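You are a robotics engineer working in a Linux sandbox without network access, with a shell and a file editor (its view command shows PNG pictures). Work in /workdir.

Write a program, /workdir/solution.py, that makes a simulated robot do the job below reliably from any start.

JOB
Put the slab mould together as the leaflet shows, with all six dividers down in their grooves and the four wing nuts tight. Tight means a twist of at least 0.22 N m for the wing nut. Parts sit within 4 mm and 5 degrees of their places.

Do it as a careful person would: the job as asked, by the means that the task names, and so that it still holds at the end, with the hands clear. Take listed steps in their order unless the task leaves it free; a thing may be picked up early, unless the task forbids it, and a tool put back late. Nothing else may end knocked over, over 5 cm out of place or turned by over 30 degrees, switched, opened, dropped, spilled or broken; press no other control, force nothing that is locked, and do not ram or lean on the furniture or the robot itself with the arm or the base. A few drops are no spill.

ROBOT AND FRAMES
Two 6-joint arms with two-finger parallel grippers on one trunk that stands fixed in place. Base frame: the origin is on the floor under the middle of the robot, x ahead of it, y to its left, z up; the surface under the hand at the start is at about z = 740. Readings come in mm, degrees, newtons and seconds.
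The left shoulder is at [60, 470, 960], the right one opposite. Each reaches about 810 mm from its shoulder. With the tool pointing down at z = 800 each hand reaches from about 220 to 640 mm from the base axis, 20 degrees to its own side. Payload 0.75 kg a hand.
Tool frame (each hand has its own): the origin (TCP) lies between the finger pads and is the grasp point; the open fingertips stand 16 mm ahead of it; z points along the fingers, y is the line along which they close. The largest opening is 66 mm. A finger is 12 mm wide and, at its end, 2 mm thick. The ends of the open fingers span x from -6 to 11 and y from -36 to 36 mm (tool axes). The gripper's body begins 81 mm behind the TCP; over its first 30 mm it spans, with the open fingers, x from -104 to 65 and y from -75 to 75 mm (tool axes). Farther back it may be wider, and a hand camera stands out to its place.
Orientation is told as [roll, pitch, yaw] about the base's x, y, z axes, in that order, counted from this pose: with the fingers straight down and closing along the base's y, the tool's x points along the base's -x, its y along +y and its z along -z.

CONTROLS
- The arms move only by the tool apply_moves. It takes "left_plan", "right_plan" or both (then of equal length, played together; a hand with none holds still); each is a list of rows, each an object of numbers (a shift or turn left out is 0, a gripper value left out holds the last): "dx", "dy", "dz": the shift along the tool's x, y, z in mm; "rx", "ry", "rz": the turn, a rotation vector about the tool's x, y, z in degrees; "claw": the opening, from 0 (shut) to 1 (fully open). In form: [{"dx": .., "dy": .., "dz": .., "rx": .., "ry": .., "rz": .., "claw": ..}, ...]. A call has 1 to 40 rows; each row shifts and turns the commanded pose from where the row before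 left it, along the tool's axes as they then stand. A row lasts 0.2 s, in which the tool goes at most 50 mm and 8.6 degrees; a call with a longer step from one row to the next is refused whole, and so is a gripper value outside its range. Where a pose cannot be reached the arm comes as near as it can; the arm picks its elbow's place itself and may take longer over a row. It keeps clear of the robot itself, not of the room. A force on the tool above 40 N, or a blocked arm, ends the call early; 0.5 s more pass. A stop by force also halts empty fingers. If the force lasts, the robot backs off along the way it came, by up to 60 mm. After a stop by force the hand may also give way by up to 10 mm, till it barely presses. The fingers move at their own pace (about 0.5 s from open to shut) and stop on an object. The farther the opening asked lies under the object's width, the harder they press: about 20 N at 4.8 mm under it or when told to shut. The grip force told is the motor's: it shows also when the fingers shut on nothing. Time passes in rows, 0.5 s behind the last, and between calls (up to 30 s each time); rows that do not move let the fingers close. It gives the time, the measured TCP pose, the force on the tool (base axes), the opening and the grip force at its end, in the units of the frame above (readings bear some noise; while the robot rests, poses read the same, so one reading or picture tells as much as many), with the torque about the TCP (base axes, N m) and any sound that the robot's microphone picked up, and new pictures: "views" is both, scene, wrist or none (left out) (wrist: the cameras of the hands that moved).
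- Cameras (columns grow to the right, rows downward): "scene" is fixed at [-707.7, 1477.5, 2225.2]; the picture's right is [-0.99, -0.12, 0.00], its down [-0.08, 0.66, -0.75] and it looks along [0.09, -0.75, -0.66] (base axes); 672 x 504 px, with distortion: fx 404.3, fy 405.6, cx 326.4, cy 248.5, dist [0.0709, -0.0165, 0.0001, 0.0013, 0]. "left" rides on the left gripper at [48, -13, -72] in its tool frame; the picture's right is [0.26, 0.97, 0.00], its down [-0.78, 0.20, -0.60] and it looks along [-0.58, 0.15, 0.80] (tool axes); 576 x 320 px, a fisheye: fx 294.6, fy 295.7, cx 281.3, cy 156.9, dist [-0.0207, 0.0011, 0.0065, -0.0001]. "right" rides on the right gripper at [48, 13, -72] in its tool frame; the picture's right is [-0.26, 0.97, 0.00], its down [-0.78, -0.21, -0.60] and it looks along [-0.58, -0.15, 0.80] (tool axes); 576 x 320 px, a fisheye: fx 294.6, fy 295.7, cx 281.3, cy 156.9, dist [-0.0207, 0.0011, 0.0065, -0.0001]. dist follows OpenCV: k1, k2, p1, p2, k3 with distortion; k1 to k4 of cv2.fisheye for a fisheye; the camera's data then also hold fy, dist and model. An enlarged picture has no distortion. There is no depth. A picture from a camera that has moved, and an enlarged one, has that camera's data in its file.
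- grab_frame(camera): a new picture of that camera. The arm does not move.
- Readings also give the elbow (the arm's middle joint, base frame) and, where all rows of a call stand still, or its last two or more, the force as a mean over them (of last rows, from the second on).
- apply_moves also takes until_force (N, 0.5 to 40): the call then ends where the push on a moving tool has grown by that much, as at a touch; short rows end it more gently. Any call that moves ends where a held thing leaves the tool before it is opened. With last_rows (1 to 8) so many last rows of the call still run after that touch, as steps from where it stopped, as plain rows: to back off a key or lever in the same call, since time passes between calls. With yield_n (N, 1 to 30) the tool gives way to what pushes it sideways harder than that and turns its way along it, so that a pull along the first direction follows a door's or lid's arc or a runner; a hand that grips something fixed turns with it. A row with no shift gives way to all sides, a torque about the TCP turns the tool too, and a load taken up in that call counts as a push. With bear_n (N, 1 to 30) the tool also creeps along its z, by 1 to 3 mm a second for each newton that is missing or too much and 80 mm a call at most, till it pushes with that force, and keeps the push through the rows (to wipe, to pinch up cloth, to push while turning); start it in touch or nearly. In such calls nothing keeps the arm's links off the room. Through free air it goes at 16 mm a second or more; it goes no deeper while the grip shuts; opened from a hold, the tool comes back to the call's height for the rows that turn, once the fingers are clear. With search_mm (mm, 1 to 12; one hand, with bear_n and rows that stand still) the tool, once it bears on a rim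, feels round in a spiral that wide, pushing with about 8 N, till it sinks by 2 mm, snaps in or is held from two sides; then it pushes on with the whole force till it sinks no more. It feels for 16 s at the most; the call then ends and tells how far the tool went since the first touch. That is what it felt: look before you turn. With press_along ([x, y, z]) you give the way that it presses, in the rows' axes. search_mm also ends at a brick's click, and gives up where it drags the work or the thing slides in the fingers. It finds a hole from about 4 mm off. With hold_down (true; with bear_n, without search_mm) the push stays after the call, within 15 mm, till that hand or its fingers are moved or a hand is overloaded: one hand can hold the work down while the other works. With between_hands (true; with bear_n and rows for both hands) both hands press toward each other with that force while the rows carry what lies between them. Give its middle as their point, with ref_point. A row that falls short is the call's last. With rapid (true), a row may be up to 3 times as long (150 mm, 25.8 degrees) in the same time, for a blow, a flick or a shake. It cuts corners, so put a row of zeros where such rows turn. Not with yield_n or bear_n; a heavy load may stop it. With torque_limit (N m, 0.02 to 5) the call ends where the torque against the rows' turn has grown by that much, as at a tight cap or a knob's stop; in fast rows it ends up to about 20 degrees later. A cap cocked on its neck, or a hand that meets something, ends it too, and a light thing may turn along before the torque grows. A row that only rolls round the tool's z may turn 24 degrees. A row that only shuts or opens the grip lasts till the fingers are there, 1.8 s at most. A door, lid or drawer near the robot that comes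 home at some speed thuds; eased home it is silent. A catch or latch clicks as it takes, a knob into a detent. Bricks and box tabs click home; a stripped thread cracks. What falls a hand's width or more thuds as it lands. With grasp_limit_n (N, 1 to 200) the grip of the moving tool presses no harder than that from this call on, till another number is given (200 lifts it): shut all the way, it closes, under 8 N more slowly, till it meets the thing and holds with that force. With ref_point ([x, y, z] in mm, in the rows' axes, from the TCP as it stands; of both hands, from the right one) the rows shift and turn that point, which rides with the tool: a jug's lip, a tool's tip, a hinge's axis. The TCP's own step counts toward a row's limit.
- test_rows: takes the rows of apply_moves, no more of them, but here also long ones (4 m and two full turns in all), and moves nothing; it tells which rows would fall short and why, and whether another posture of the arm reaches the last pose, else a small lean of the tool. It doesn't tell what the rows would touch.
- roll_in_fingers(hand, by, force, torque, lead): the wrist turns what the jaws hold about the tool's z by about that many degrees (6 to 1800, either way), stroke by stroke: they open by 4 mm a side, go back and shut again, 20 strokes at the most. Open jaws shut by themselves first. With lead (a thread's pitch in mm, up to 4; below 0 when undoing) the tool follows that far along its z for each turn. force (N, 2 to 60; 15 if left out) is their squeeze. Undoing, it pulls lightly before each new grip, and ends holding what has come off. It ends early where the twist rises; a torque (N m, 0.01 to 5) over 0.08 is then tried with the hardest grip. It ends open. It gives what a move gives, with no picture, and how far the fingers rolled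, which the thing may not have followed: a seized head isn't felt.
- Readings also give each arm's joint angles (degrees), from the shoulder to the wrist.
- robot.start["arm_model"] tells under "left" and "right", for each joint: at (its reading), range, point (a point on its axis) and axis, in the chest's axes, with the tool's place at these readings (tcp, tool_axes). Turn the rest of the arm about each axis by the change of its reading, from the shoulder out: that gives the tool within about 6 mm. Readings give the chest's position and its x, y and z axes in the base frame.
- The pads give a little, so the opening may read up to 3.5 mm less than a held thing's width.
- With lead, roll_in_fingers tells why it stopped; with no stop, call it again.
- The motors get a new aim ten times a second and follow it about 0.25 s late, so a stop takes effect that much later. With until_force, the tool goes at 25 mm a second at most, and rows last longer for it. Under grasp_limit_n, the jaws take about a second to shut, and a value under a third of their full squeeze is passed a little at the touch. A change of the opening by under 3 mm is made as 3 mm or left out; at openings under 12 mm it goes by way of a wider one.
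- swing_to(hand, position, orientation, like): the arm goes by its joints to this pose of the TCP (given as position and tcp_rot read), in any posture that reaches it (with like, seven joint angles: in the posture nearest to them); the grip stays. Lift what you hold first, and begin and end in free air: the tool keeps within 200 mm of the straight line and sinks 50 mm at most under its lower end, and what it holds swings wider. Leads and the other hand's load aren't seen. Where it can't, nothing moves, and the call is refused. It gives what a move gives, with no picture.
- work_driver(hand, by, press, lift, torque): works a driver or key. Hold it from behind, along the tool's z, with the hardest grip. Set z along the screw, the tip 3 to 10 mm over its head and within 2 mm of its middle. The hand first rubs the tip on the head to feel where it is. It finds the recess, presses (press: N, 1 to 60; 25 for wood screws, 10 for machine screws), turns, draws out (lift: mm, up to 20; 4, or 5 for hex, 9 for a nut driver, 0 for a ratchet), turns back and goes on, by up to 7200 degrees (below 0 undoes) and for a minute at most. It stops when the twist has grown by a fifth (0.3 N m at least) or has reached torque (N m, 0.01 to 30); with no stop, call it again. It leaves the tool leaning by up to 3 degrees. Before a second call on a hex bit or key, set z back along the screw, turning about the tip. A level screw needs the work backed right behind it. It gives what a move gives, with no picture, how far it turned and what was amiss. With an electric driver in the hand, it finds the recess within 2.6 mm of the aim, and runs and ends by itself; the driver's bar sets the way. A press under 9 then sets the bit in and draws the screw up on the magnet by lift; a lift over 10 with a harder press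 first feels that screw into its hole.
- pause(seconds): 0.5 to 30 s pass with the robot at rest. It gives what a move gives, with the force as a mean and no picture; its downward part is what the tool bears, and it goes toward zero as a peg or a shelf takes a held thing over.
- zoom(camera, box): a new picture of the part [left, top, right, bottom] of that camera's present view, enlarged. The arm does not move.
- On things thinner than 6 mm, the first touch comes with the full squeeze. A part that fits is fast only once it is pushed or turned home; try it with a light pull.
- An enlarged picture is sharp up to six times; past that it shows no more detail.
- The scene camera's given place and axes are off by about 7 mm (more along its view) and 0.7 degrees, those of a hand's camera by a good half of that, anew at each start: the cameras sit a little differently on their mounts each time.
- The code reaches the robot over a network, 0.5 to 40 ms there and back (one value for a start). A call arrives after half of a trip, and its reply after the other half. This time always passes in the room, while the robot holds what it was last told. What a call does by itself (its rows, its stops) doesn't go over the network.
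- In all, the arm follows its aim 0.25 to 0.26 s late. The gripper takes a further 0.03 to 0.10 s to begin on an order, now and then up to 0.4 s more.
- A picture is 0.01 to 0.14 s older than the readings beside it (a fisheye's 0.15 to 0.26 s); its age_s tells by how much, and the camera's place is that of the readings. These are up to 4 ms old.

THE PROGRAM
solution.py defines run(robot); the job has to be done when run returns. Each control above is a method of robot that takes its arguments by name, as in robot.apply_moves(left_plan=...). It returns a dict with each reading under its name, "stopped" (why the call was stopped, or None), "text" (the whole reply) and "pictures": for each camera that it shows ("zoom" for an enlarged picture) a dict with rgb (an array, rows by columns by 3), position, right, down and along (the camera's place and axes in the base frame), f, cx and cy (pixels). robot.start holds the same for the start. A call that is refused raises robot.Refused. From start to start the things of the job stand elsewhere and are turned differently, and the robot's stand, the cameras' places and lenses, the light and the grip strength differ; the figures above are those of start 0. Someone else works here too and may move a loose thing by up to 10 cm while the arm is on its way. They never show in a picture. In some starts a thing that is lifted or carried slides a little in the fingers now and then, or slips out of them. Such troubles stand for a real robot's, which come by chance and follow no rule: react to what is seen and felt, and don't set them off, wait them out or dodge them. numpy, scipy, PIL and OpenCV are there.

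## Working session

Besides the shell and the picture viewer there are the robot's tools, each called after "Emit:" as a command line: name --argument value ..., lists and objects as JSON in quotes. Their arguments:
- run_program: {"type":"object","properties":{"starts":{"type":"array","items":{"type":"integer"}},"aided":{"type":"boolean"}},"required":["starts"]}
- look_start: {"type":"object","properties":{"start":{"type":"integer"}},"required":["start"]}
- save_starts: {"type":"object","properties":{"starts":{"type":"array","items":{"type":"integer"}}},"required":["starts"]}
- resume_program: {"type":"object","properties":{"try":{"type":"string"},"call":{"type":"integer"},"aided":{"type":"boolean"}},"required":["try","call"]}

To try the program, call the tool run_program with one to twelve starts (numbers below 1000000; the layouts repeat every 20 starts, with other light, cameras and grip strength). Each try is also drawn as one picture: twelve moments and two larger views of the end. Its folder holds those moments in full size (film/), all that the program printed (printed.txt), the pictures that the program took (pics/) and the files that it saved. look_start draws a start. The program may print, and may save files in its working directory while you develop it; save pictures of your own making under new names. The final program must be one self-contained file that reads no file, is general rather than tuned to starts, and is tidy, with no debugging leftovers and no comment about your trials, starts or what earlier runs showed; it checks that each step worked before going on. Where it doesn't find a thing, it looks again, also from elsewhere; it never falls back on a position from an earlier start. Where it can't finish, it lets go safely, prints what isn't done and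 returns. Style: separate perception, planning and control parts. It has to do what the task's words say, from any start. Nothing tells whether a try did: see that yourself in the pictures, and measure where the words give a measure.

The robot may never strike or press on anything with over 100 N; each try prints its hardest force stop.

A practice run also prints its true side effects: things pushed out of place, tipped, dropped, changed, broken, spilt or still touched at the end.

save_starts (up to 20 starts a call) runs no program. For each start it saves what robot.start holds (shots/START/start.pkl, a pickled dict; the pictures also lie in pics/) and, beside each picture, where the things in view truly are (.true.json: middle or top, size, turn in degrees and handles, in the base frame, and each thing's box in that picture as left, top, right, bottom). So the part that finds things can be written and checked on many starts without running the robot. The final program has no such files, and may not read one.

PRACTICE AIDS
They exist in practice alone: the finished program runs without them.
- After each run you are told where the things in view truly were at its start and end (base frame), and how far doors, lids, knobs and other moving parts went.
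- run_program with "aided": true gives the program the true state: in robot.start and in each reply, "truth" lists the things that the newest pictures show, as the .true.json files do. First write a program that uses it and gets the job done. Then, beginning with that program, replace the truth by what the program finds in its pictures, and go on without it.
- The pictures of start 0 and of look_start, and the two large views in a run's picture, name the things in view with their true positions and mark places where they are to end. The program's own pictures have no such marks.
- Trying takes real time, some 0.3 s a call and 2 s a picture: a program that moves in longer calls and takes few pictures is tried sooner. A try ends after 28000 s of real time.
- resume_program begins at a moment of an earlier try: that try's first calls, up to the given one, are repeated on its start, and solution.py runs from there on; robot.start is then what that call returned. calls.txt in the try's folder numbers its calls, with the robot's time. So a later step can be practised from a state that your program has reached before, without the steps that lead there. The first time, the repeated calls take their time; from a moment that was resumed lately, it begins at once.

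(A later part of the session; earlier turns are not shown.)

```bash
cd /workdir; cat src/e_vision.py src/f_find.py src/g_nuts.py
```

```text
# ----------------------------------------------------------------------------
# Perception: fitting the meshes' edges to pictures
# ----------------------------------------------------------------------------

TABLE_TONE = tones(MATERIALS["table"][0])


def camera_pose(picture):
    u, _, vt = np.linalg.svd(np.c_[picture["right"], picture["down"], picture["along"]])
    T = shift(*picture["position"])
    T[:3, :3] = u @ vt
    return T


class View:
    """A picture with its lens."""

    def __init__(self, picture, camera):
        self.camera = camera + " camera"
        self.rgb = np.asarray(picture["rgb"])
        self.size = np.array(self.rgb.shape[1::-1])
        self.focal = np.array([picture["f"], picture.get("fy", picture["f"])])
        self.centre = np.array([picture["cx"], picture["cy"]])
        self.model, self.dist = picture.get("model"), picture.get("dist")
        self.level = max(np.percentile(self.rgb[::4, ::4, 1], 75), 4.0)
        self.tones = tones(self.rgb, max(0.08 * self.level, 4.0))

    def project(self, points):
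        """Pixels of points that are given in the camera's frame."""
        xy, z, k = points[..., :2], points[..., 2:], self.dist
        if self.model == "fisheye":
            r = norm(xy)[..., None] + 1e-9
            t = np.minimum(np.arctan2(r, z), 1.5)
            flat = xy / r * t * (1 + t ** 2 * (k[0] + t ** 2 * (k[1] + t ** 2 * (k[2] + t ** 2 * k[3]))))
        else:
            flat = xy / np.maximum(z, 1e-3)
            if k is not None:
                r2 = np.minimum((flat ** 2).sum(-1, keepdims=True), 2.0)
                x, y = flat[..., :1], flat[..., 1:]
                flat = flat * (1 + r2 * (k[0] + r2 * (k[1] + r2 * k[4]))) + np.concatenate(
                    [2 * k[2] * x * y + k[3] * (r2 + 2 * x * x), k[2] * (r2 + 2 * y * y) + 2 * k[3] * x * y], -1)
        return flat * self.focal + self.centre

    def inside(self, pixels, border=2):
        return ((pixels > border) & (pixels < self.size - 1 - border)).all(-1)

    def read(self, pixels, image=None):
        """The picture's tones at these pixels (rows by columns by 2)."""
        return cv2.remap(self.tones if image is None else image, pixels.astype(np.float32), None,
                         cv2.INTER_LINEAR, borderMode=cv2.BORDER_REPLICATE)


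def cast(origin, rays, placed):
    """Distance to, expected tone of and index of the first of the placed (mesh, pose) on each ray."""
    depth = np.full(len(rays), 1e5)
    tone = np.tile(TABLE_TONE, (len(rays), 1))
    owner = np.full(len(rays), -1)
    for index, (mesh, T) in enumerate(placed):
        eye, local = (origin - T[:3, 3]) @ T[:3, :3], rays @ T[:3, :3]
        with np.errstate(divide="ignore", invalid="ignore"):
            t0, t1 = (mesh.low - eye) / local, (mesh.high - eye) / local
        enter, leave = np.minimum(t0, t1).max(1), np.maximum(t0, t1).min(1)
        near = np.flatnonzero((enter <= leave) & (leave > 0) & (enter < depth))
        facing = np.flatnonzero(((mesh.tris[:, 0] - eye) * mesh.normals).sum(1) < -1e-6)
        if not len(near) or not len(facing):
            continue
        tris, normals, local = mesh.tris[facing] - eye, mesh.normals[facing], local[near]
        hit = np.ones((len(near), len(facing)), bool)
        for k in range(3):
            hit &= local @ np.cross(tris[:, k], tris[:, (k + 1) % 3]).T <= 0
        distance = np.where(hit, (tris[:, 0] * normals).sum(1) / np.minimum(local @ normals.T, -1e-9), 1e6)
        first = distance.argmin(1)
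        distance = distance[np.arange(len(near)), first]
        nearer = distance < depth[near]
        near, first = near[nearer], facing[first[nearer]]
        depth[near], owner[near] = distance[nearer], index
        tone[near] = mesh.tri_look[first, :3]
        tone[near, 0] -= mesh.tri_look[first, 3] * (1 - np.clip(mesh.normals[first] @ T[2, :3], 0, 1))
    return depth, tone, owner


class Edges:
    """Points on the edges that a view should show, with the contrast expected across each."""

    def __init__(self, view, frames, meshes, sought, spacing):
        camera, camera_twist = frames[view.camera]
        back, origin = inv(camera), camera[:3, 3]
        rows = [np.zeros((0, 9))]
        for index, name in enumerate(meshes):
            if name not in sought:
                continue
            T, s = back @ frames[name][0], meshes[name].samples
            sight = s[:, :3] - inv(T)[:3, 3]
            s = s[np.minimum((sight * s[:, 6:9]).sum(1), (sight * s[:, 9:12]).sum(1)) < 0]
            points, along = apply(T, s[:, :3]), s[:, 3:6] @ T[:3, :3].T
            pixels = view.project(points)
            pitch = norm(view.project(points + 0.1 * along) - pixels) * 10 + 1e-6
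            every = 2.0 ** np.clip(np.round(np.log2(spacing / pitch)), 0, 6)
            keep = view.inside(pixels, 4) & (points[:, 2] > 15) & (s[:, 14] % every == 0) & (pitch > 0.15)
            rows.append(np.c_[points, along, s[:, 12], index * 1000 + s[:, 13], np.full(len(s), index)][keep])
        rows = np.concatenate(rows)
        points = rows[:, :3]
        pixels = view.project(points)
        slope = np.stack([view.project(points + d) - pixels for d in 0.01 * np.eye(3)], -1) * 100
        tangent = unit(np.einsum("nij,nj->ni", slope, rows[:, 3:6]))
        normal = np.c_[-tangent[:, 1], tangent[:, 0]]
        gradient = np.einsum("ni,nij->nj", normal, slope) @ camera[:3, :3].T
        world = apply(camera, points)
        pixel_step = gradient / (gradient ** 2).sum(1, keepdims=True)
        rays = unit(world - origin + np.array([-2.2, -0.15, 0.15, 2.2])[:, None, None] * pixel_step)
        placed = [(mesh, frames[name][0]) for name, mesh in meshes.items()]
        depth, tone, owner = cast(origin, rays.reshape(-1, 3), placed)
        depth, tone, owner = depth.reshape(4, -1), tone.reshape(4, -1, 3), owner.reshape(4, -1)
        contrast = tone[2] - tone[1]
        keep = ((depth[1:3].max(0) > norm(world - origin) - 0.6) & (owner[1:3] == rows[:, 8]).any(0)
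                & (norm(contrast) > 0.13) & (norm(tone[0] - tone[1]) < 0.12) & (norm(tone[3] - tone[2]) < 0.12))
        names = np.array(list(meshes))
        self.view, self.name, self.edge = view, names[rows[keep, 8].astype(int)], rows[keep, 7].astype(int)
        self.pixels, self.normal, self.tangent = pixels[keep], normal[keep], tangent[keep]
        self.world, self.contrast, self.scale = world[keep], contrast[keep], norm(gradient[keep])
        self.blur = rows[keep, 6] * self.scale
        screw = np.c_[gradient, np.cross(world, gradient)][keep]
        self.jacobian = np.zeros((len(screw), camera_twist.shape[1]))
        for name in set(self.name):
            self.jacobian[self.name == name] = screw[self.name == name] @ (frames[name][1] - camera_twist)

    def peaks(self, reach, count):
        """Offsets along the normals, and strengths, of the best edges of the expected kind."""
        if not len(self.pixels):
            return np.zeros((0, count)), np.zeros((0, count))
        steps = np.arange(-reach - 3, reach + 4)
        line = self.pixels[:, None] + steps[:, None] * self.normal[:, None]
        profile = sum(self.view.read(line + k * self.tangent[:, None]) for k in (-1.6, 0, 1.6)) / 3
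        slope = ndimage.gaussian_filter1d(profile, 0.9, axis=1, order=1) * 3.0
        answer = np.einsum("nkc,nc->nk", slope, unit(self.contrast))
        before, here, after = answer[:, :-2], answer[:, 1:-1], answer[:, 2:]
        agreement = np.clip(here / (norm(slope[:, 1:-1]) + 1e-6), 0, 1)
        enough = 0.3 * norm(self.contrast)[:, None]
        strength = np.where((here > before) & (here >= after) & (here > 0.04) & self.view.inside(line[:, 1:-1]),
                            agreement ** 2 * here ** 2 / (here ** 2 + enough ** 2), 0)
        offset = steps[1:-1] + 0.5 * (after - before) / np.maximum(2 * here - before - after, 1e-6)
        best = np.argsort(-strength, 1)[:, :count]
        return np.take_along_axis(offset, best, 1).clip(-reach - 3, reach + 3), np.take_along_axis(strength, best, 1)

    def weights(self):
        """Points on one edge share its bias, so many of them count for little more than a few."""
        _, which, counts = np.unique(self.edge, return_inverse=True, return_counts=True)
        return 1 / (0.4 ** 2 + counts[which] * (0.1 ** 2 + self.blur ** 2))


def pull(offsets, strengths, predicted, width):
    """Where the peaks within about a width draw each point, and how surely."""
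    w = strengths * np.exp(-0.5 * ((offsets - predicted[..., None]) / width[..., None]) ** 2)
    total = w.sum(-1)
    return (w * offsets).sum(-1) / (total + 1e-9), total / (total + 0.15), w.max(-1)


def align(A, start, offsets, strengths, weights, blur, reach, tries):
    """Find z near zero (unit prior) so that A (z - start) meets the peaks. Gives z and the points' weights."""
    u, s, vt = np.linalg.svd(A, full_matrices=False)
    basis = vt[s > 0.02].T
    B, here = (A @ basis).astype(np.float32), A @ start
    offsets, strengths = (offsets + here[:, None]).astype(np.float32), strengths.astype(np.float32)
    size = basis.shape[1]
    z = np.random.default_rng(0).normal(size=(tries, size)) * np.linspace(0.3, 1.2, tries)[:, None]
    z[0] = start @ basis
    final = np.hypot(0.8, blur).astype(np.float32)
    width = max(reach / (5.0 if tries > 1 else 3.0), 1.0)
    for stage in range(14):
        widths = np.maximum(width, final)
        target, sure, best = pull(offsets, strengths, z @ B.T, widths)
        if stage >= 3 and len(z) > 3:
            order = np.argsort(-(best.sum(1) - 0.5 * (z ** 2).sum(1)))[:max(3, len(z) * 2 // 3)]
            z, target, sure = z[order], target[order], sure[order]
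        w = sure * weights / (1 + weights * 4 * (widths - final) ** 2)
        H = (w[:, None, :].astype(np.float32) * B.T) @ B + np.eye(size)
        z = np.linalg.solve(H, ((w * target) @ B)[..., None])[..., 0]
        width *= 0.75
    best = pull(offsets, strengths, z @ B.T, final)[2]
    k = np.argmax(best.sum(1) - 0.5 * (z ** 2).sum(1))
    return basis @ z[k], w[k], pull(offsets, strengths, B @ z[k], 1.5 * final)[2]


class Fit:
    """The change of the belief that best explains some views, and how well each body then shows."""

    def __init__(self, belief, views, sought=None, tries=60):
        self.belief = belief
        meshes = {name: belief.bodies[name].mesh for name in belief.visible()}
        sought = set(meshes if sought is None else sought)
        values, vectors = np.linalg.eigh(belief.cov)
        root = vectors[:, values > 1e-10] * np.sqrt(values[values > 1e-10])
        z = np.zeros(root.shape[1])
        self.step, self.cov, self.seen, self.surprise, self.score = root @ z, belief.cov, {}, 0.0, 0.0
        reach = None
        for stage in range(5):
            frames = {name: belief.frame(name, root @ z) for name in [*meshes, *(v.camera for v in views)]}
            self.edges = [Edges(view, frames, meshes, sought, 6.0 if stage else 9.0) for view in views]
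            A = np.concatenate([e.jacobian for e in self.edges]) @ root
            if len(A) < 8:
                return
            wide = stage == 0 or reach > 12
            if stage == 0:
                reach = int(np.clip(2.5 * np.percentile(norm(A), 90), 5, 60))
            else:
                reach = max(4, reach // 3)
            offsets, strengths = (np.concatenate(x) for x in zip(*(e.peaks(reach, 3 + reach // 10)
                                                                   for e in self.edges)))
            found, w, match = align(A, z, offsets, strengths, np.concatenate([e.weights() for e in self.edges]),
                                    np.concatenate([e.blur for e in self.edges]), reach,
                                    tries if stage == 0 and reach > 5 else 1)
            moved, z = np.percentile(np.abs(A @ (found - z)), 95), found
            if moved < 1.0 and not wide:
                break
        self.step, self.surprise, self.match, self.score = root @ z, z @ z, match, match.sum()
        self.cov = root @ np.linalg.solve(np.eye(len(z)) + (A.T * w) @ A, root.T)
        names = np.concatenate([e.name for e in self.edges])
        self.seen = {name: (int((names == name).sum()), float((match[names == name] > 0.25).mean()))
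                     for name in set(names)}

    def commit(self):
        self.belief.commit(self.step, self.cov)


# ----------------------------------------------------------------------------
# Perception: finding things whose place is not known
# ----------------------------------------------------------------------------

WORK_LOW, WORK_HIGH = np.array([120.0, -700.0]), np.array([900.0, 900.0])


def ramp(value, zero, one):
    return np.clip((value - zero) / (one - zero), 0, 1)


def finger_mask(belief, view):
    """True where the camera's own fingers fill the picture."""
    hand, mask = view.camera.split()[0], np.zeros(view.rgb.shape[:2], np.uint8)
    back = inv(belief.bodies[view.camera].local)
    for sign in (-1, 1):
        points = np.r_[FINGER_POINTS, [(x, y, -70) for x in (-30, 0, 30) for y in (5, 45)]]
        pixels = view.project(apply(back, (points + (0, belief.gap[hand] / 2, 0)) * (1, sign, 1)))
        cv2.fillConvexPoly(mask, cv2.convexHull(np.clip(pixels, -9999, 9999).astype(np.int32)), 1)
    return cv2.dilate(mask, np.ones((9, 9), np.uint8)) > 0


class Plan:
    """A view redrawn as seen from straight above, its tones counted from the table's. Rows run along x."""

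    def __init__(self, belief, view, height, pitch):
        self.pitch = pitch
        x, y = np.meshgrid(*(np.arange(a, b, pitch) for a, b in zip(WORK_LOW, WORK_HIGH)), indexing="ij")
        self.points = np.stack([x, y, np.full_like(x, height)], -1)
        local = apply(inv(belief.pose(view.camera)), self.points)
        pixels = view.project(local)
        hidden = view.read(pixels, finger_mask(belief, view).astype(np.float32)) > 0.1
        self.valid = view.inside(pixels) & (local[..., 2] > 0.45 * norm(local)) & ~hidden
        self.tones = view.read(pixels, cv2.GaussianBlur(view.tones, (0, 0), max(pitch / 4, 0.6)))
        self.tones -= self.table_tone(self.tones[self.valid & (x > 330) & (x < 720) & (np.abs(y - 130) < 560)])

    @staticmethod
    def table_tone(samples):
        """The commonest tone that is about grey."""
        samples = samples[(np.abs(samples[:, 2] - 0.05) < 0.25) & (np.abs(samples[:, 1] + 0.05) < 0.2)][::7]
        if len(samples) < 20:
            return TABLE_TONE
        trials = samples[::len(samples) // 100 + 1]
        near = norm((samples - trials[:, None]) / (0.25, 0.06, 0.06)) < 1
        return np.median(samples[near[near.sum(1).argmax()]], 0)

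    def wood(self):
        return ramp(self.tones[..., 2], -0.08, -0.2)

    def blue(self):
        return ramp(self.tones[..., 2], 0.07, 0.18)


def board_candidates(plan, kind, count):
    """The likeliest poses, up to a half turn, of the base or a holder: wood inside an outline and none around."""
    half = MESHES[kind].high[:2]
    wood = plan.wood()
    inner = ndimage.grey_closing(np.maximum(wood, plan.blue()), 5)
    inner, outer = (np.float32(np.where(plan.valid, image, unseen)) for image, unseen in ((inner, 0.55), (wood, 0.4)))
    span = np.arange(-42, 43) * plan.pitch
    grid = np.stack(np.meshgrid(span, span, indexing="ij"), -1)
    yaws, scores = np.arange(0, 180, 4), []
    for yaw in yaws:
        beyond = (np.abs(grid @ rot_z(yaw)[:2, :2]) - half).max(-1)
        masks = [np.float32(mask / mask.sum()) for mask in (beyond < 0, (beyond < 0) & (beyond > -22),
                                                            (beyond > 3) & (beyond < 22))]
        scores.append(cv2.filter2D(inner, -1, masks[0] + masks[1]) - cv2.filter2D(outer, -1, 1.4 * masks[2]))
    best, turn = np.max(scores, 0), np.argmax(scores, 0)
    peaks = np.argwhere((best == ndimage.maximum_filter(best, 13)) & (best > 0.7))
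    peaks = sorted(map(tuple, peaks), key=lambda peak: -best[peak])[:count]
    return [planar(*plan.points[peak][:2], TABLE_Z, yaws[turn[peak]]) for peak in peaks]


def family(belief, name):
    """A body and all that rides with it."""
    return [name] + [member for child in belief.children(name) for member in family(belief, child)]


def showing(fit, names):
    """How many edge points of these bodies are in view, and the share of them that is found."""
    counts = np.array([fit.seen.get(name, (0, 0.0)) for name in names])
    return counts[:, 0].sum(), counts[:, 0] @ counts[:, 1] / max(counts[:, 0].sum(), 1)


def amiss(fit, board):
    """Whether much of a board should be in view and little of it is."""
    count, share = showing(fit, family(fit.belief, board))
    return count > 60 and share < 0.3


def find_board(belief, view, kind):
    """Search a view for the base or a holder with its contents: the best fit, on a copy of the belief, or None."""
    plan, trials = Plan(belief, view, TABLE_Z + 16, 5.0), []
    others = [belief.pose(name) for name in SLOTS if name != kind and name in belief.visible()]
    for T in board_candidates(plan, kind, 3 + len(others)):
        if any(norm((T - other)[:2, 3]) < 190 for other in others):
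            continue
        turns = range(0, 360, 90 if kind == "divider holder" else 180)
        if kind == "base":
            turns = [180 * round(wrap(yaw_of(belief.pose(kind)) - yaw_of(T)) / 180) if kind in belief.bodies else 0]
        for turn in turns:
            twin = belief.copy()
            twin.put_as_seen(kind, kind, T @ rot_z(turn), view.camera, (9, 9, 0, 0, 0, 3))
            for index, (part, x, y) in enumerate(SLOTS[kind]):
                name = f"{part} #{index}"
                if name not in belief.bodies or belief.bodies[name].parent == kind:
                    twin.put(name, part, kind, shift(x, y, HOLDER_FLOOR), (0.8, 0.5, 0, 0.6, 0, 0.25))
            fit = Fit(twin, [view], tries=150)
            count, share = showing(fit, family(twin, kind))
            if count > 50 and share > 0.55:
                trials.append((share - 0.002 * fit.surprise, fit))
    return max(trials, key=lambda trial: trial[0], default=(0, None))[1]


def table_front(belief, view):
    """The x of the table's near edge: the first step in tone on the way from the base towards the robot."""
    plan = Plan(belief, view, TABLE_Z, 3.0)
    bare = plan.valid & ~ndimage.binary_dilation(plan.tones[..., 2] < -0.3, iterations=4)
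    bare &= np.abs(plan.points[..., 1] - 150) < 400
    bare, xs = bare[3:] & bare[:-3], plan.points[1:-2, 0, 0] + 1.5
    step = ndimage.maximum_filter1d(norm((plan.tones[3:] - plan.tones[:-3]) / (0.2, 0.06, 0.06)), 3, axis=0)
    edge = ((bare & (step > 1)).sum(1) > 0.55 * bare.sum(1) + 10) & (xs < belief.pose("base")[0, 3] - 130)
    return max(xs[edge].max(initial=0) - 6, ROBOT_FRONT - 10)
# ----------------------------------------------------------------------------
# Perception: finding nuts, upright or fallen
# ----------------------------------------------------------------------------

LEVELS = TABLE_Z + np.array([0.0, HOLDER_FLOOR, BASE_SIZE[2], MOULD_TOP])
NUT_PIECES = [np.array([(x, y, z) for x, y in circle(0, 0, HUB_RADIUS) for z in (0, HUB_HEIGHT)])] + [
    np.array([(sign * x, y * WING_THICKNESS / 2, z) for x, z in WING for y in (-1, 1)]) for sign in (-1, 1)]
NUT_POINTS = np.concatenate(NUT_PIECES)


def nuts_of(belief):
    return [name for name in belief.visible() if belief.bodies[name].kind == "nut"]


def middle_of(belief, name):
    return apply(belief.pose(name), belief.bodies[name].mesh.centre)


def floor_heights(belief, points):
    """The height of what lies under each of these points, nuts and hands aside."""
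    placed = [(belief.bodies[name].mesh, belief.pose(name)) for name in belief.visible()
              if belief.carrier(name) is None and belief.bodies[name].kind != "nut"]
    top = np.r_[np.mean(points, 0)[:2], 2e4]
    rays = unit(np.asarray(points) - top)
    return np.maximum(top[2] + cast(top, rays, placed)[0] * rays[:, 2], TABLE_Z)


def nut_likeness(tone):
    """High where a tone is dark and not that of wood."""
    return 0.8 * tone[..., 2] - tone[..., 0]


def dark_spots(belief, view):
    """Points on the sight lines to dark grey patches of a nut's size, each with its contrast."""
    plan = Plan(belief, view, TABLE_Z + 18, 2.0)
    bright, blue, valid = plan.tones[..., 0], plan.tones[..., 2], np.float32(plan.valid)
    like = ramp(bright, -0.1, -0.55) * ramp(blue, -0.5, -0.28) * ramp(blue, 0.3, 0.15) * valid
    x, y = np.meshgrid(*[np.arange(-18, 19) * plan.pitch] * 2)
    radius, sector = np.hypot(x, y), (np.arctan2(y, x) / RAD + 180) // 45 % 8

    def mean(mask, unseen):
        kernel = np.float32(mask / mask.sum())
        seen = cv2.filter2D(valid, -1, kernel)
        return np.where(seen > 0.6, cv2.filter2D(like, -1, kernel) / np.maximum(seen, 0.6), unseen)

    core = mean(radius < 11, -9)
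    around = np.sort([mean((radius > 26) & (radius < 35) & (sector == k), 0) for k in range(8)], 0)[-3]
    score = (core - around) * (plan.points[..., 0] > belief.front - 10)
    labels, count = ndimage.label((score == ndimage.maximum_filter(score, 19)) & (score > 0.35))
    return [(score[peak], plan.points[peak]) for peak in ndimage.maximum_position(score, labels, range(1, count + 1))]


def behind_known_nut(belief, view, spot):
    eye = belief.pose(view.camera)[:3, 3]
    return any(norm(np.cross(middle_of(belief, name) - eye, unit(spot - eye))) < 17 for name in nuts_of(belief))


def resting_poses():
    """The ways that a nut rests on a floor, with its middle over the origin, and how sure each is."""
    upright, loose = (1.5, 1.5, 0.3, 0.3, 0.3, 6), (2.5, 2.5, 2.5, 9, 9, 12)
    for yaw in range(0, 180, 15):
        yield rot_z(yaw), upright
        yield planar(0, 0, 2 * NUT_MIDDLE[2], yaw) @ rot_x(180), loose
    for yaw, roll in itertools.product(range(0, 360, 15), (-22, 0, 22)):
        yield planar(0, 0, HUB_RADIUS, yaw) @ rot_x(90) @ rot_z(roll) @ shift(*-NUT_MIDDLE), loose


def nut_guesses(belief, view, spot):
    """Poses (score, pose, spread) of a nut near a sight line, scored by how well its outline shows."""
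    camera = belief.pose(view.camera)
    eye, back = camera[:3, 3], inv(camera)
    scale = min(1.6 * norm(spot - eye) / view.focal[0], 1)
    like = cv2.resize(nut_likeness(view.tones), None, fx=scale, fy=scale, interpolation=cv2.INTER_AREA)

    def slopes(image):
        return np.dstack(np.gradient(cv2.GaussianBlur(image, (0, 0), 1.2)))

    seen = slopes(like)
    seen = np.pad(seen / (norm(seen)[..., None] + 0.04), ((70, 70), (70, 70), (0, 0)))
    for level in LEVELS:
        point = eye + (spot - eye) * (level + 11 - eye[2]) / (spot[2] - eye[2])
        if np.abs(floor_heights(belief, [(*xy, level) for xy in circle(*point[:2], 9, 8)]) - level).min() > 2:
            continue
        centre = np.round(view.project(apply(back, point)) * scale).astype(int)
        window = seen[max(centre[1], 0):centre[1] + 141, max(centre[0], 0):centre[0] + 141]
        if window.shape[:2] != (141, 141):
            continue
        moves = [view.project(apply(back, point + d)) - view.project(apply(back, point)) for d in np.eye(3)[:2]]
        for rest, spread in resting_poses():
            T, mask = shift(*point[:2], level) @ rest, np.zeros((95, 95), np.uint8)
            for piece in NUT_PIECES:
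                pixels = (view.project(apply(back @ T, piece)) + 0.5) * scale - 0.5 - centre + 47
                cv2.fillConvexPoly(mask, cv2.convexHull(np.int32(pixels * 16)), 255, cv2.LINE_AA, 4)
            outline = slopes(np.float32(mask))
            _, score, _, where = cv2.minMaxLoc(cv2.matchTemplate(window, outline, cv2.TM_CCORR))
            offset = np.linalg.solve(np.transpose(moves) * scale, np.subtract(where, 23))
            yield score / norm(outline).sum(), shift(*offset) @ T, spread


def nut_candidates(belief, view, target):
    """Points on the sight lines to what may be nuts around a target, the likeliest first."""
    rated = [(contrast, max((guess[0] for guess in nut_guesses(belief, view, spot)), default=0), spot)
             for contrast, spot in dark_spots(belief, view)
             if norm((spot - target)[:2]) < 230 and not behind_known_nut(belief, view, spot)]
    return [spot for _, outline, spot in sorted(rated, key=lambda r: -r[0] - 3 * r[1]) if outline > 0.42]


def find_nut(belief, view, spot, name):
    """Search an enlarged view for a nut near a point: the best fit, on a copy of the belief, or None."""
    trials, tried = [], []
    for score, T, spread in sorted(nut_guesses(belief, view, spot), key=lambda guess: -guess[0]):
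        if len(tried) == 6 or score < 0.3:
            break
        if any(angle_between(T[:3, 2], U[:3, 2]) < 20 and abs(T[:3, 0] @ U[:3, 0]) > 0.95 and norm((T - U)[:3, 3]) < 7
               for U in tried):
            continue
        tried.append(T)
        twin = belief.copy()
        twin.put_as_seen(name, "nut", T, view.camera, np.zeros(6))
        twin.loosen(name, spread, NUT_MIDDLE)
        fit = Fit(twin, [view], [name])
        count, share = showing(fit, [name])
        if count > 30 and share > 0.55:
            trials.append((share - 0.003 * fit.surprise + 0.05 * (tilt_of(T) < 1), fit))
    return max(trials, key=lambda trial: trial[0], default=(0, None))[1]
```

```bash
cd /workdir; cat src/k_plan.py src/l_grips.py src/l_haul.py src/l_nuts.py
```

```text
# ----------------------------------------------------------------------------
# Planning: reach, clearance and routes
# ----------------------------------------------------------------------------

STRETCH_LIMIT = 598.0
ROBOT_FRONT, ROBOT_TOP = 205.0, 845.0


def box_points(low, high, pitch):
    """Points over the faces of a box."""
    grid = np.array(list(itertools.product(*(np.linspace(a, b, int((b - a) / pitch) + 2) for a, b in zip(low, high)))))
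    return grid[(np.isclose(grid, low) | np.isclose(grid, high)).any(1)]


def finger_points():
    sections, points = np.array(FINGER)[::-1], []
    for z in (17.0, 12, 6, 0, -7, -14, -21, -28, -38, -48, -58):
        x0, x1, y0, y1 = (np.interp(z, sections[:, 0], column) for column in sections[:, 1:].T)
        points += [(x, y, z) for x in np.linspace(x0, x1, 3 if z > -20 else 4) for y in (y0, y1)]
    return np.array(points)


FINGER_POINTS = finger_points()
PALM_POINTS = np.concatenate([box_points(*np.transpose(box), 26) for box in PALM])
HAND_BOXES = np.array(PALM + [((-17, 17), (-35, 35), (-28, 16)), ((-28, 33), (-42, 42), (-76, -28))], float)


def hand_points(gap):
    finger = FINGER_POINTS + (0, gap / 2, 0)
    return np.r_[finger, finger * (1, -1, 1), PALM_POINTS]


def body_points(mesh, pitch=16):
    return np.concatenate([box_points(low, high, pitch) for low, high in mesh.solids])


class Room:
    """What stands in the way, as boxes."""

    def __init__(self, belief, leave=()):
        names = [name for name in belief.visible() if name not in leave and belief.carrier(name) is None]
        placed = [(inv(belief.pose(name)), box) for name in names for box in belief.bodies[name].mesh.solids]
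        placed = placed or [(shift(z=-TABLE_Z), np.array([(200, -600, 0), (800, 600, 2 * STUD_TOP)]))]
        self.turns = np.array([T[:3, :3] for T, _ in placed])
        self.shifts = np.array([T[:3, 3] - box.mean(0) for T, box in placed])
        self.halves = np.array([(box[1] - box[0]) / 2 for _, box in placed])
        self.centres = -np.einsum("nji,nj->ni", self.turns, self.shifts)
        self.tops = self.centres[:, 2] + (np.abs(self.turns[:, :, 2]) * self.halves).sum(1)
        self.back = belief.back

    def clearance(self, points, table=True):
        """The least distance from these points to anything; below zero inside it."""
        x, z = points[:, 0], points[:, 2]
        least = min(np.maximum(x - ROBOT_FRONT, z - ROBOT_TOP).min(), (self.back + 0.4 * (z - TABLE_Z) - x).min(), 40.0)
        if table:
            least = min(least, z.min() - TABLE_Z)
        points = points[z < self.tops.max() + 40]
        if len(points):
            near = norm(np.maximum(np.abs(self.centres - (points.min(0) + points.max(0)) / 2)
                                   - np.ptp(points, axis=0) / 2, 0)) < norm(self.halves) + 40
            if near.any():
                d = np.abs(points @ self.turns[near].transpose(0, 2, 1) + self.shifts[near, None]) - self.halves[near, None]
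                least = min(least, (norm(np.maximum(d, 0)) + np.minimum(d.max(-1), 0)).min())
        return least


def ease(belief, hand, T):
    """How well a pose lies within the arm's reach and ranges (mm or degrees); below zero outside."""
    arm = belief.arms[hand]
    spare = STRETCH_LIMIT - arm.stretch(T)
    if spare < 0:
        return spare
    q = belief.readings_for(hand, T)
    return min(spare, 2 * (np.minimum(q - arm.low, arm.high - q).min() - 4), 2 * (q[4] - 12), 2 * (60 - q[1]) + 10)


def pulled_in(arm, T, limit=601.0):
    """The pose itself, or the nearest one at that height with the wrist within reach."""
    wrist = T[:3, 3] - arm.tool * T[:3, 2] - arm.shoulder
    allowed = np.sqrt(max(limit ** 2 - wrist[2] ** 2, 0))
    return shift(*-unit(wrist[:2]) * max(norm(wrist[:2]) - allowed, 0)) @ T


def route(belief, hand, start, end, points, floor):
    """Readings from start to the pose end that keep the hand's points above the height floor on the way."""
    arm = belief.arms[hand]

    def lifted(T, share=1.0):
        return pulled_in(arm, shift(z=share * max(floor - apply(T, points)[:, 2].min(), 0)) @ T)

    begin = arm.forward(belief.true_joints(hand, start))
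    ends = [arm.inverse(lifted(T)) for T in (begin, end)]
    poses = [lifted(begin, share) for share in (0.33, 0.67)]
    poses += [lifted(arm.forward(q)) for q in np.linspace(*ends, int(np.abs(ends[1] - ends[0]).max() / 5) + 2)]
    poses += [lifted(end, share) for share in (0.67, 0.33, 0)]
    return unwound([start] + [belief.readings_for(hand, T) for T in poses])


def unwound(path):
    path = np.array(path)
    path[:, 5] = np.unwrap(path[:, 5], period=360)
    return path


def viewpoint(belief, hand, target, distance, heading=None, leans=range(-28, 25, 4)):
    """A pose from which the hand's camera sees a point from a distance, at the first lean that is handy."""
    spot = apply(belief.bodies[hand + " camera"].local, distance * unit((0, -0.1, 1)))
    if heading is None:
        heading = bearing(belief.arms[hand].shoulder, target)
    poses = [tool_pose(target, heading, lean) @ shift(*-spot) for lean in leans]
    spares = [min(ease(belief, hand, T), 20, apply(T, PALM_POINTS)[:, 0].min() - 150) for T in poses]
    return poses[int(np.argmax(spares))]


def hands_apart(first, second, gap=30.0):
    """The least distance between two hands at these poses."""
    points, least = hand_points(gap), np.inf
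    for T in (inv(first) @ second, inv(second) @ first):
        d = np.abs(apply(T, points)[:, None] - HAND_BOXES.mean(2)) - np.ptp(HAND_BOXES, axis=2) / 2
        least = min(least, (norm(np.maximum(d, 0)) + np.minimum(d.max(-1), 0)).min())
    return least


def arm_balls(belief, hand, q, load):
    """Balls (x, y, z, radius) that cover the forearm, the hand and points on what it holds."""
    frames = belief.arms[hand].frames(belief.true_joints(hand, q))
    forearm = np.linspace(frames[2][:3, 3], frames[3][:3, 3], 4)
    return np.r_[np.c_[forearm, np.full(4, 50)], [(*apply(frames[5], (-15, 0, -110)), 105), (*frames[5][:3, 3], 45)],
                 np.c_[apply(frames[5], load), np.full(len(load), 20)]]


def balls_apart(first, second):
    return (norm(first[:, None, :3] - second[:, :3]) - first[:, None, 3] - second[:, 3]).min()
# ----------------------------------------------------------------------------
# Planning: where the parts go and how they are held
# ----------------------------------------------------------------------------

PAD = np.array([3.0, 0.0, 11.0])
OPENING = {"side": 38.0, "end": 30.0, "long": 22.0, "short": 22.0}
PASSING_COST, HAND_SPACING = 30.0, 16.0
GRIP_DEPTH = {"side": 19.0, "end": 15.0, "long": 13.0, "short": 13.0}

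# Each seat: the kind of part, its pose on the base, and the seats whose grooves hold it.
SEATS = {
    "side -": ("side", planar(0, -STUD_V, BASE_SIZE[2], 0), ()),
    "side +": ("side", planar(0, STUD_V, BASE_SIZE[2], 180), ()),
    "end -": ("end", planar(-END_U, 0, BASE_SIZE[2], -90), ("side -", "side +")),
    "end +": ("end", planar(END_U, 0, BASE_SIZE[2], 90), ("side -", "side +")),
    **{f"long {k}": ("long", planar(0, v, BASE_SIZE[2], 0), ("end -", "end +")) for k, v in enumerate((-LONG_V, LONG_V))},
    **{f"short {k}": ("short", planar(u, 0, BASE_SIZE[2], 90), ("side -", "side +")) for k, u in enumerate(SHORT_U)},
}


def seat_pose(belief, seat, filled):
    """A seat in the world, following the grooves of the walls as they really stand."""
    kind, local, walls = SEATS[seat]
    base = belief.pose("base")
    if not walls:
        return base @ local
    misses = []
    for wall in walls:
        nominal = SEATS[wall][1]
        groove = nominal[:3, 3] + ((local[:3, 3] - nominal[:3, 3]) @ nominal[:3, 0]) * nominal[:3, 0] + HEIGHT * UP
        misses.append(apply(inv(base @ local) @ belief.pose(filled[wall]) @ inv(nominal), groove))
    middle, span = (misses[0] + misses[1]) / 2, misses[1] - misses[0]
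    return base @ local @ planar(middle[0], middle[1], 0, np.arctan(span[1] / span[0]) / RAD)


def seat_turns(kind):
    """A divider fits either way round."""
    return (np.eye(4), rot_z(180)) if kind in ("long", "short") else (np.eye(4),)


def entry_height(kind):
    """How far above its seat a part first meets the studs or grooves."""
    return STUD_TOP - BASE_SIZE[2] if kind == "side" else HEIGHT


def plate_grip(kind, along, heading, lean):
    """The tool's pose in the part's frame."""
    return tool_pose((along, 0, HEIGHT - GRIP_DEPTH[kind]), heading, lean) @ shift(*-PAD)


def grip_choices(kind):
    """Grips (strain, pose in the part's frame) to seat a part with, the mildest first."""
    places = {"side": (0, 8, 16), "end": (0, 12, 30, 45), "long": (0, 8, 42, 50), "short": (0, 12, 46)}[kind]
    choices = [(0.4 * abs(lean) + 0.012 * lean ** 2 + 0.3 * abs(along) + 0.01 * along ** 2, along, heading, lean)
               for along in {sign * x for x in places for sign in (-1, 1)}
               for heading in (0, 180) for lean in range(-32, 37, 4)]
    return [(strain, plate_grip(kind, *grip)) for strain, *grip in sorted(choices)]


def passing_grips(kind):
    """Grips (strain, pose) near a part's end and leaning outward, which leave room for the other hand."""
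    along = {"side": 60, "end": 72, "long": 92, "short": 76}[kind]
    return [(0.4 * lean, plate_grip(kind, side * along, heading, -lean * side * (-1 if heading else 1)))
            for lean in range(8, 45, 4) for side in (-1, 1) for heading in (0, 180)]


def access(belief, room, hand, T, gap, rises):
    """How unhandy it is to work at a pose and at these heights above it; inf where it can't be done."""
    spare = np.inf
    for rise in rises:
        spare = min(spare, ease(belief, hand, shift(z=rise) @ T))
        if spare < 0:
            return np.inf
    clear = room.clearance(apply(T, hand_points(gap)))
    return np.inf if clear < 2.5 else 0.7 * max(22 - spare, 0) + 2 * max(6 - clear, 0)


class Carry:
    """How a part gets into its seat: who holds it where, which way round it goes, and who fetches it."""

    def __init__(self, cost=np.inf, name=None, hand=None, grip=None, turn=None, giver_grip=None, meeting=None):
        self.cost, self.name, self.hand, self.grip, self.turn = cost, name, hand, grip, turn
        self.giver_grip, self.meeting = giver_grip, meeting


def seating_cost(belief, room, hand, kind, seat, grip):
    """The cost of seating a part with a grip, and the better way round for it."""
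    return min(((access(belief, room, hand, seat @ turn @ grip, THICKNESS[kind] + 10, (0, entry_height(kind) + 14)), turn)
                for turn in seat_turns(kind)), key=lambda option: option[0])


def meeting_place(belief, kind, grips):
    """A pose in the air for a part at which both hands reach their grips on it, or None."""
    corners = [(x * LENGTH[kind] / 2, 0, 0) for x in (-1, 1)]
    yaw = 90 if grips["left"][0, 3] > grips["right"][0, 3] else -90
    middle = (grips["left"] + grips["right"])[:3, 3] / 2
    best = (0, None)
    for x, y, turn, pitch in itertools.product((300, 340), (0, -40, 40), range(-45, 46, 15), (0, -12, 12)):
        T = planar(x, y, 0, yaw + turn) @ rot_y(pitch) @ shift(*-middle)
        T = shift(z=TABLE_Z + STUD_TOP + 30 - apply(T, corners)[:, 2].min()) @ T
        poses = [(hand, shift(z=rise) @ T @ grip) for hand, grip in grips.items() for rise in (0, 55)]
        spare = min(min(ease(belief, *pose) for pose in poses), 30) - 0.03 * abs(turn) - 0.2 * abs(pitch)
        best = max(best, (spare, T), key=lambda option: option[0])
    return best[1]


def plan_carry(belief, names, seat):
    """The best way to bring one of these parts to a seat, with one hand or by way of the other."""
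    kind, best = belief.bodies[names[0]].kind, Carry()
    rooms, room = {name: Room(belief, [name]) for name in names}, Room(belief, names)

    def taking(name, hand, grip):
        return access(belief, rooms[name], hand, belief.pose(name) @ grip, OPENING[kind], (0, 45))

    seatings = []
    for (strain, grip), hand in itertools.product(grip_choices(kind), HANDS):
        if strain < best.cost:
            cost, turn = seating_cost(belief, room, hand, kind, seat, grip)
            if cost < np.inf:
                seatings.append((strain + cost, hand, grip, turn))
                for name in names:
                    best = min(best, Carry(strain + cost + taking(name, hand, grip), name, hand, grip, turn),
                               key=lambda carry: carry.cost)
    if best.cost < PASSING_COST:
        return best
    fetches = [(strain + taking(name, hand, grip), hand, grip, name) for strain, grip in passing_grips(kind)
               for hand in HANDS for name in names]
    pairs = [(PASSING_COST + seating[0] + fetch[0], seating[1:], fetch[2:])
             for seating in sorted(seatings, key=lambda option: option[0])[:60]
             for fetch in fetches if fetch[0] < np.inf and fetch[1] != seating[1]]
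    for cost, (hand, grip, turn), (giver_grip, name) in sorted(pairs, key=lambda pair: pair[0]):
        if cost >= best.cost:
            break
        if min(hands_apart(giver_grip, shift(z=rise) @ grip) for rise in (0, 25, 55)) > HAND_SPACING:
            meeting = meeting_place(belief, kind, {hand: grip, OTHER[hand]: giver_grip})
            if meeting is not None:
                return Carry(cost, name, hand, grip, turn, giver_grip, meeting)
    return best
# ----------------------------------------------------------------------------
# Planning: hauling the base by two studs to where the nuts can be turned
# ----------------------------------------------------------------------------

STUD_GRIP_Z = STUD_TOP - 28.0


def holder_outlines(belief):
    rings = [apply(belief.pose(name), [(x, y, 0) for x, y in rectangle(*MESHES[name].solids[0].T[:2])])[:, :2]
             for name in ("wall holder", "divider holder")]
    return np.concatenate([np.linspace(ring, np.roll(ring, 1, 0), 16, False).reshape(-1, 2) for ring in rings])


def base_clearance(centres, yaw, obstacles):
    d = np.abs((obstacles - centres[:, None]) @ rot_z(yaw)[:2, :2]) - MESHES["base"].high[:2]
    return (norm(np.maximum(d, 0)) + np.minimum(d.max(-1), 0)).min(1)


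def spot_costs(belief, centres, yaw, obstacles):
    """How ill these places suit the base: studs far from both shoulders, things close by, overhang."""
    R = rot_z(yaw)[:2, :2]
    shoulders = np.array([belief.arms[hand].shoulder[:2] for hand in HANDS])
    far = norm((centres[:, None] + np.array(STUDS) @ R.T)[:, :, None] - shoulders).min(2).max(1)
    clear = base_clearance(centres, yaw, obstacles)
    near_edge = centres[:, 0] - np.abs(R[0]) @ MESHES["base"].high[:2]
    overhang = belief.front - near_edge
    return (np.maximum(overhang + 12, 0) + 0.5 * np.maximum(far - 555, 0) + 3 * np.maximum(far - 580, 0)
            + 0.6 * np.maximum(28 - clear, 0) + 3 * np.maximum(14 - clear, 0) + 0.15 * abs(wrap(yaw - 90, 180))
            + 0.06 * centres[:, 0] + 0.03 * np.abs(centres[:, 1] - 30)
            + 3 * np.maximum(ROBOT_FRONT + 50 - near_edge, 0) + 3 * np.maximum(overhang - 55, 0))


def densified(corners):
    """Places (x, y, yaw) in short steps through these corners."""
    return np.concatenate([np.linspace(a, b, int(max(norm(b[:2] - a[:2]) / 8, abs(b[2] - a[2]) / 3)) + 1, False)
                           for a, b in zip(corners, corners[1:])] + [corners[-1:]])


def plan_haul(belief, tolerance):
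    """Places (x, y, yaw) that lead the base to the best spot; None if it stands well enough."""
    T, obstacles = belief.pose("base"), holder_outlines(belief)
    now = np.r_[T[:2, 3], yaw_of(T)]
    centres = np.stack(np.meshgrid(np.arange(340, 560, 5.0), now[1] + np.arange(-110, 111, 5.0)), -1).reshape(-1, 2)
    yaws = now[2] + wrap(np.arange(72, 109, 3) - now[2], 180)
    costs = np.array([spot_costs(belief, centres, yaw, obstacles) + 0.02 * abs(yaw - now[2])
                      + 0.01 * norm(centres - now[:2]) for yaw in yaws])
    if spot_costs(belief, now[None, :2], now[2], obstacles)[0] < costs.min() + tolerance:
        return None
    k, n = np.unravel_index(costs.argmin(), costs.shape)
    goal = np.r_[centres[n], yaws[k]]

    def badness(path):
        clear = np.array([base_clearance(place[None, :2], place[2], obstacles)[0] for place in path])
        rear = [place[0] + np.abs(rot_z(place[2])[0, :2]) @ MESHES["base"].high[:2] for place in path]
        return (np.maximum(14 - clear, 0).sum() + np.maximum(np.subtract(rear, belief.back - 8), 0).sum()
                + 0.03 * norm(np.diff(path, axis=0)).sum())

    vias = [(x, y) for x in (goal[0], goal[0] + 25, goal[0] + 50, now[0]) for y in (now[1], *(goal[1] + np.arange(-40, 41, 10)))]
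    paths = [np.array([now, goal])] + [np.array([now, (*via, now[2]), (*via, goal[2]), goal]) for via in vias]
    return min(map(densified, paths), key=badness)


def stud_grip(place, stud, heading, lean):
    return tool_pose(apply(planar(*place[:2], TABLE_Z, place[2]), (*stud, STUD_GRIP_Z)), heading, lean) @ shift(*-PAD)


def plan_stage(belief, path):
    """The longest first part of a path that two hands can haul, and each one's (stud, heading, lean).

    The jaws should close along the way that their stud goes, so that the pull does not rest on friction.
    """
    room = Room(belief, family(belief, "base"))
    count = max(int((np.abs(path[:, 2] - path[0, 2]) < 42).sum()), 2)
    while count >= 2:
        places, options = path[[0, count // 2, count - 1]], {hand: [] for hand in HANDS}
        for hand, stud in itertools.product(HANDS, STUDS):
            track = np.array([stud_grip(place, stud, 0, 0)[:2, 3] for place in path[:count]])
            moves, costs = np.diff(track, axis=0), []
            ahead = bearing(belief.arms[hand].shoulder, track[0])
            for heading, lean in itertools.product(ahead + np.arange(-90, 91, 15), range(0, 37, 6)):
                poses = [stud_grip(place, stud, heading, lean) for place in places]
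                if all(belief.arms[hand].stretch(T) < STRETCH_LIMIT for T in poses):
                    sideways = np.abs(moves @ rot_z(heading)[:2, 0]).sum() / (norm(moves).sum() + 1e-9)
                    cost = 30 * sideways ** 2 + 0.3 * lean + sum(access(belief, room, hand, T, 40, (0, 50)) / 3
                                                                 for T in poses)
                    costs.append((cost, (stud, heading, lean), poses))
            options[hand] += sorted((c for c in costs if c[0] < np.inf), key=lambda option: option[0])[:10]
        for left, right in sorted(itertools.product(*options.values()), key=lambda pair: pair[0][0] + pair[1][0]):
            if left[1][0] != right[1][0] and left[2][0][1, 3] > right[2][0][1, 3] + 60 \
                    and min(hands_apart(A, B, 40) for A, B in zip(left[2], right[2])) > 30:
                return path[:count], {"left": left[1], "right": right[1]}
        count = count * 2 // 3
    return None, None
# ----------------------------------------------------------------------------
# Planning: grips on nuts and places to set them down
# ----------------------------------------------------------------------------

HUB_OPENING, WING_OPENING = 38.0, 54.0
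HUB_GRIP_Z, WING_GRIP = 17.5, np.array([0.0, 0.0, 16.0])
TOPPLING_TILT = 24


def nut_access(belief, room, hand, T, gap):
    """How unhandy a pose is whose fingertips may come down to the floor; inf where it can't be had."""
    spare = min(ease(belief, hand, shift(z=rise) @ T) for rise in (0, 45))
    if spare < 0:
        return np.inf
    points = hand_points(gap)
    tips, fingers, palm = (room.clearance(apply(T, points[part])) for part in
                           (points[:, 2] > 5, (points[:, 2] < 5) & (points[:, 2] > -60), points[:, 2] < -60))
    if tips < -0.8 or fingers < 1.0 or palm < 5:
        return np.inf
    return 0.7 * max(22 - spare, 0) + 1.2 * max(16 - palm, 0)


def hub_grip(heading):
    """The tool's pose in the nut's frame, with the fingers on the hub beside the wings."""
    return tool_pose((0, 0, HUB_GRIP_Z), heading) @ shift(x=-1)


def plan_hub_grip(belief, name, hand):
    """The cost and the pose of the best grip on a nut's hub."""
    room, T = Room(belief, [name]), belief.pose(name)
    options = [(nut_access(belief, room, hand, T @ grip, HUB_OPENING) + 0.5 * abs(skew) + 3 * rise, grip)
               for heading, skew, rise in itertools.product((0, 180), (0, -12, 12), (0, 2, 4))
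               for grip in [shift(z=rise) @ hub_grip(heading + skew)]]
    return min(options, key=lambda option: option[0])


def plan_wing_grip(belief, name, hand):
    """The cost and the pose of the best grip across a fallen nut's wing tips, leaning to its top."""
    room, T, best = Room(belief, [name]), belief.pose(name), (np.inf, None)
    tips = [WING_GRIP + (side * WING_SPAN / 2, 0, 0) for side in (-1, 1)]
    roll = np.arcsin(T[2, 0]) / RAD
    for side, lean, share in itertools.product((-1, 1), range(-48, 49, 6), (1, 0.5, 0)):
        turned = (shift(*apply(T, WING_GRIP)) @ rot_z(yaw_of(T) - 90 * side) @ rot_x(side * share * roll)
                  @ rot_y(-lean) @ TOOL_DOWN)
        askew = angle_between(-turned[:3, 2], T[:3, 2])
        cost = 0.8 * max(askew - 48, 0) + 20 * (askew > 45 + TOPPLING_TILT) + 0.5 * abs(roll) * (1 - share)
        for depth in (9.0, 10.5, 12.0, 13.5):
            grip = inv(T) @ turned @ shift(-PAD[0], 0, -depth)
            shallow = max(apply(inv(grip), tips)[:, 2].max() - 11, 0)
            if cost + shallow ** 2 < best[0] and shallow < 5:
                extra = nut_access(belief, room, hand, T @ grip, WING_OPENING)
                best = min(best, (cost + shallow ** 2 + extra, grip), key=lambda option: option[0])
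    return best


def free_spots(belief, hand, name):
    """Level spots on the wall holder or the table that have room for a nut, the handiest first."""
    room, shoulder = Room(belief, [name]), belief.arms[hand].shoulder
    holder = belief.pose("wall holder" if hand == "left" else "divider holder")
    spots = apply(holder, [(x, y, HOLDER_FLOOR) for x in range(-120, 121, 20) for y in range(-60, 61, 20)])
    rated = [(room.clearance(np.array([(*xy, spot[2] + 14) for xy in circle(*spot[:2], 34, 12)] + [spot + 14 * UP])),
              spot) for spot in spots]
    spots = [spot for clear, spot in rated if clear > 12]
    return sorted(spots, key=lambda spot: abs(norm((spot - shoulder)[:2]) - 370))


def plan_righting(belief, hand, name):
    """A pose in which to release a nut that is held by its wing tips.

    It is so nearly upright that it falls on its foot; failing that, it lies the way that suits the next grip.
    """
    room, grip = Room(belief, [name]), inv(belief.bodies[name].local)
    towards, best = -np.sign(grip[1, 2]), (np.inf, None)
    spots = free_spots(belief, hand, name)
    for tilt in (*range(0, TOPPLING_TILT + 1, 6), 90):
        for rank, spot in enumerate(spots[::len(spots) // 10 + 1]):
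            for yaw in range(0, 360, 20):
                T = rot_z(yaw) @ rot_x(towards * tilt)
                T = shift(*spot - (0, 0, apply(T, NUT_POINTS)[:, 2].min())) @ T
                cost = 0.5 * tilt + 0.02 * tilt ** 2 + 0.3 * rank
                if tilt == 90:
                    cost += 0.2 * angle_between(T[:3, 2], belief.arms[hand].shoulder - spot)
                if cost < best[0]:
                    cost += nut_access(belief, room, hand, T @ grip, WING_OPENING)
                    best = min(best, (cost, T), key=lambda option: option[0])
    return best[1]


def plan_staging(belief, name):
    """A pose on top of a side wall at which one hand can leave a nut for the other."""
    base, room = belief.pose("base"), Room(belief, [name])

    def cost(T):
        return sum(min(nut_access(belief, room, hand, T @ hub_grip(heading), HUB_OPENING)
                       + 0.01 * belief.arms[hand].stretch(T @ hub_grip(heading)) for heading in (0, 180))
                   for hand in HANDS)

    places = [base @ shift(u, side * (STUD_V + 1), MOULD_TOP) for u in range(-92, 93, 23) for side in (-1, 1)]
    best = min(places, key=cost)
    return best if cost(best) < np.inf else None


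def screwing_hand(belief, stud):
    """The hand that stands better over a stud."""
    point = apply(belief.pose("base"), (*stud, STUD_TOP + HUB_GRIP_Z))
    return max(HANDS, key=lambda hand: min(ease(belief, hand, tool_pose(point, bearing(belief.arms[hand].shoulder, point))),
                                           30 if hand == "left" else 25))
```

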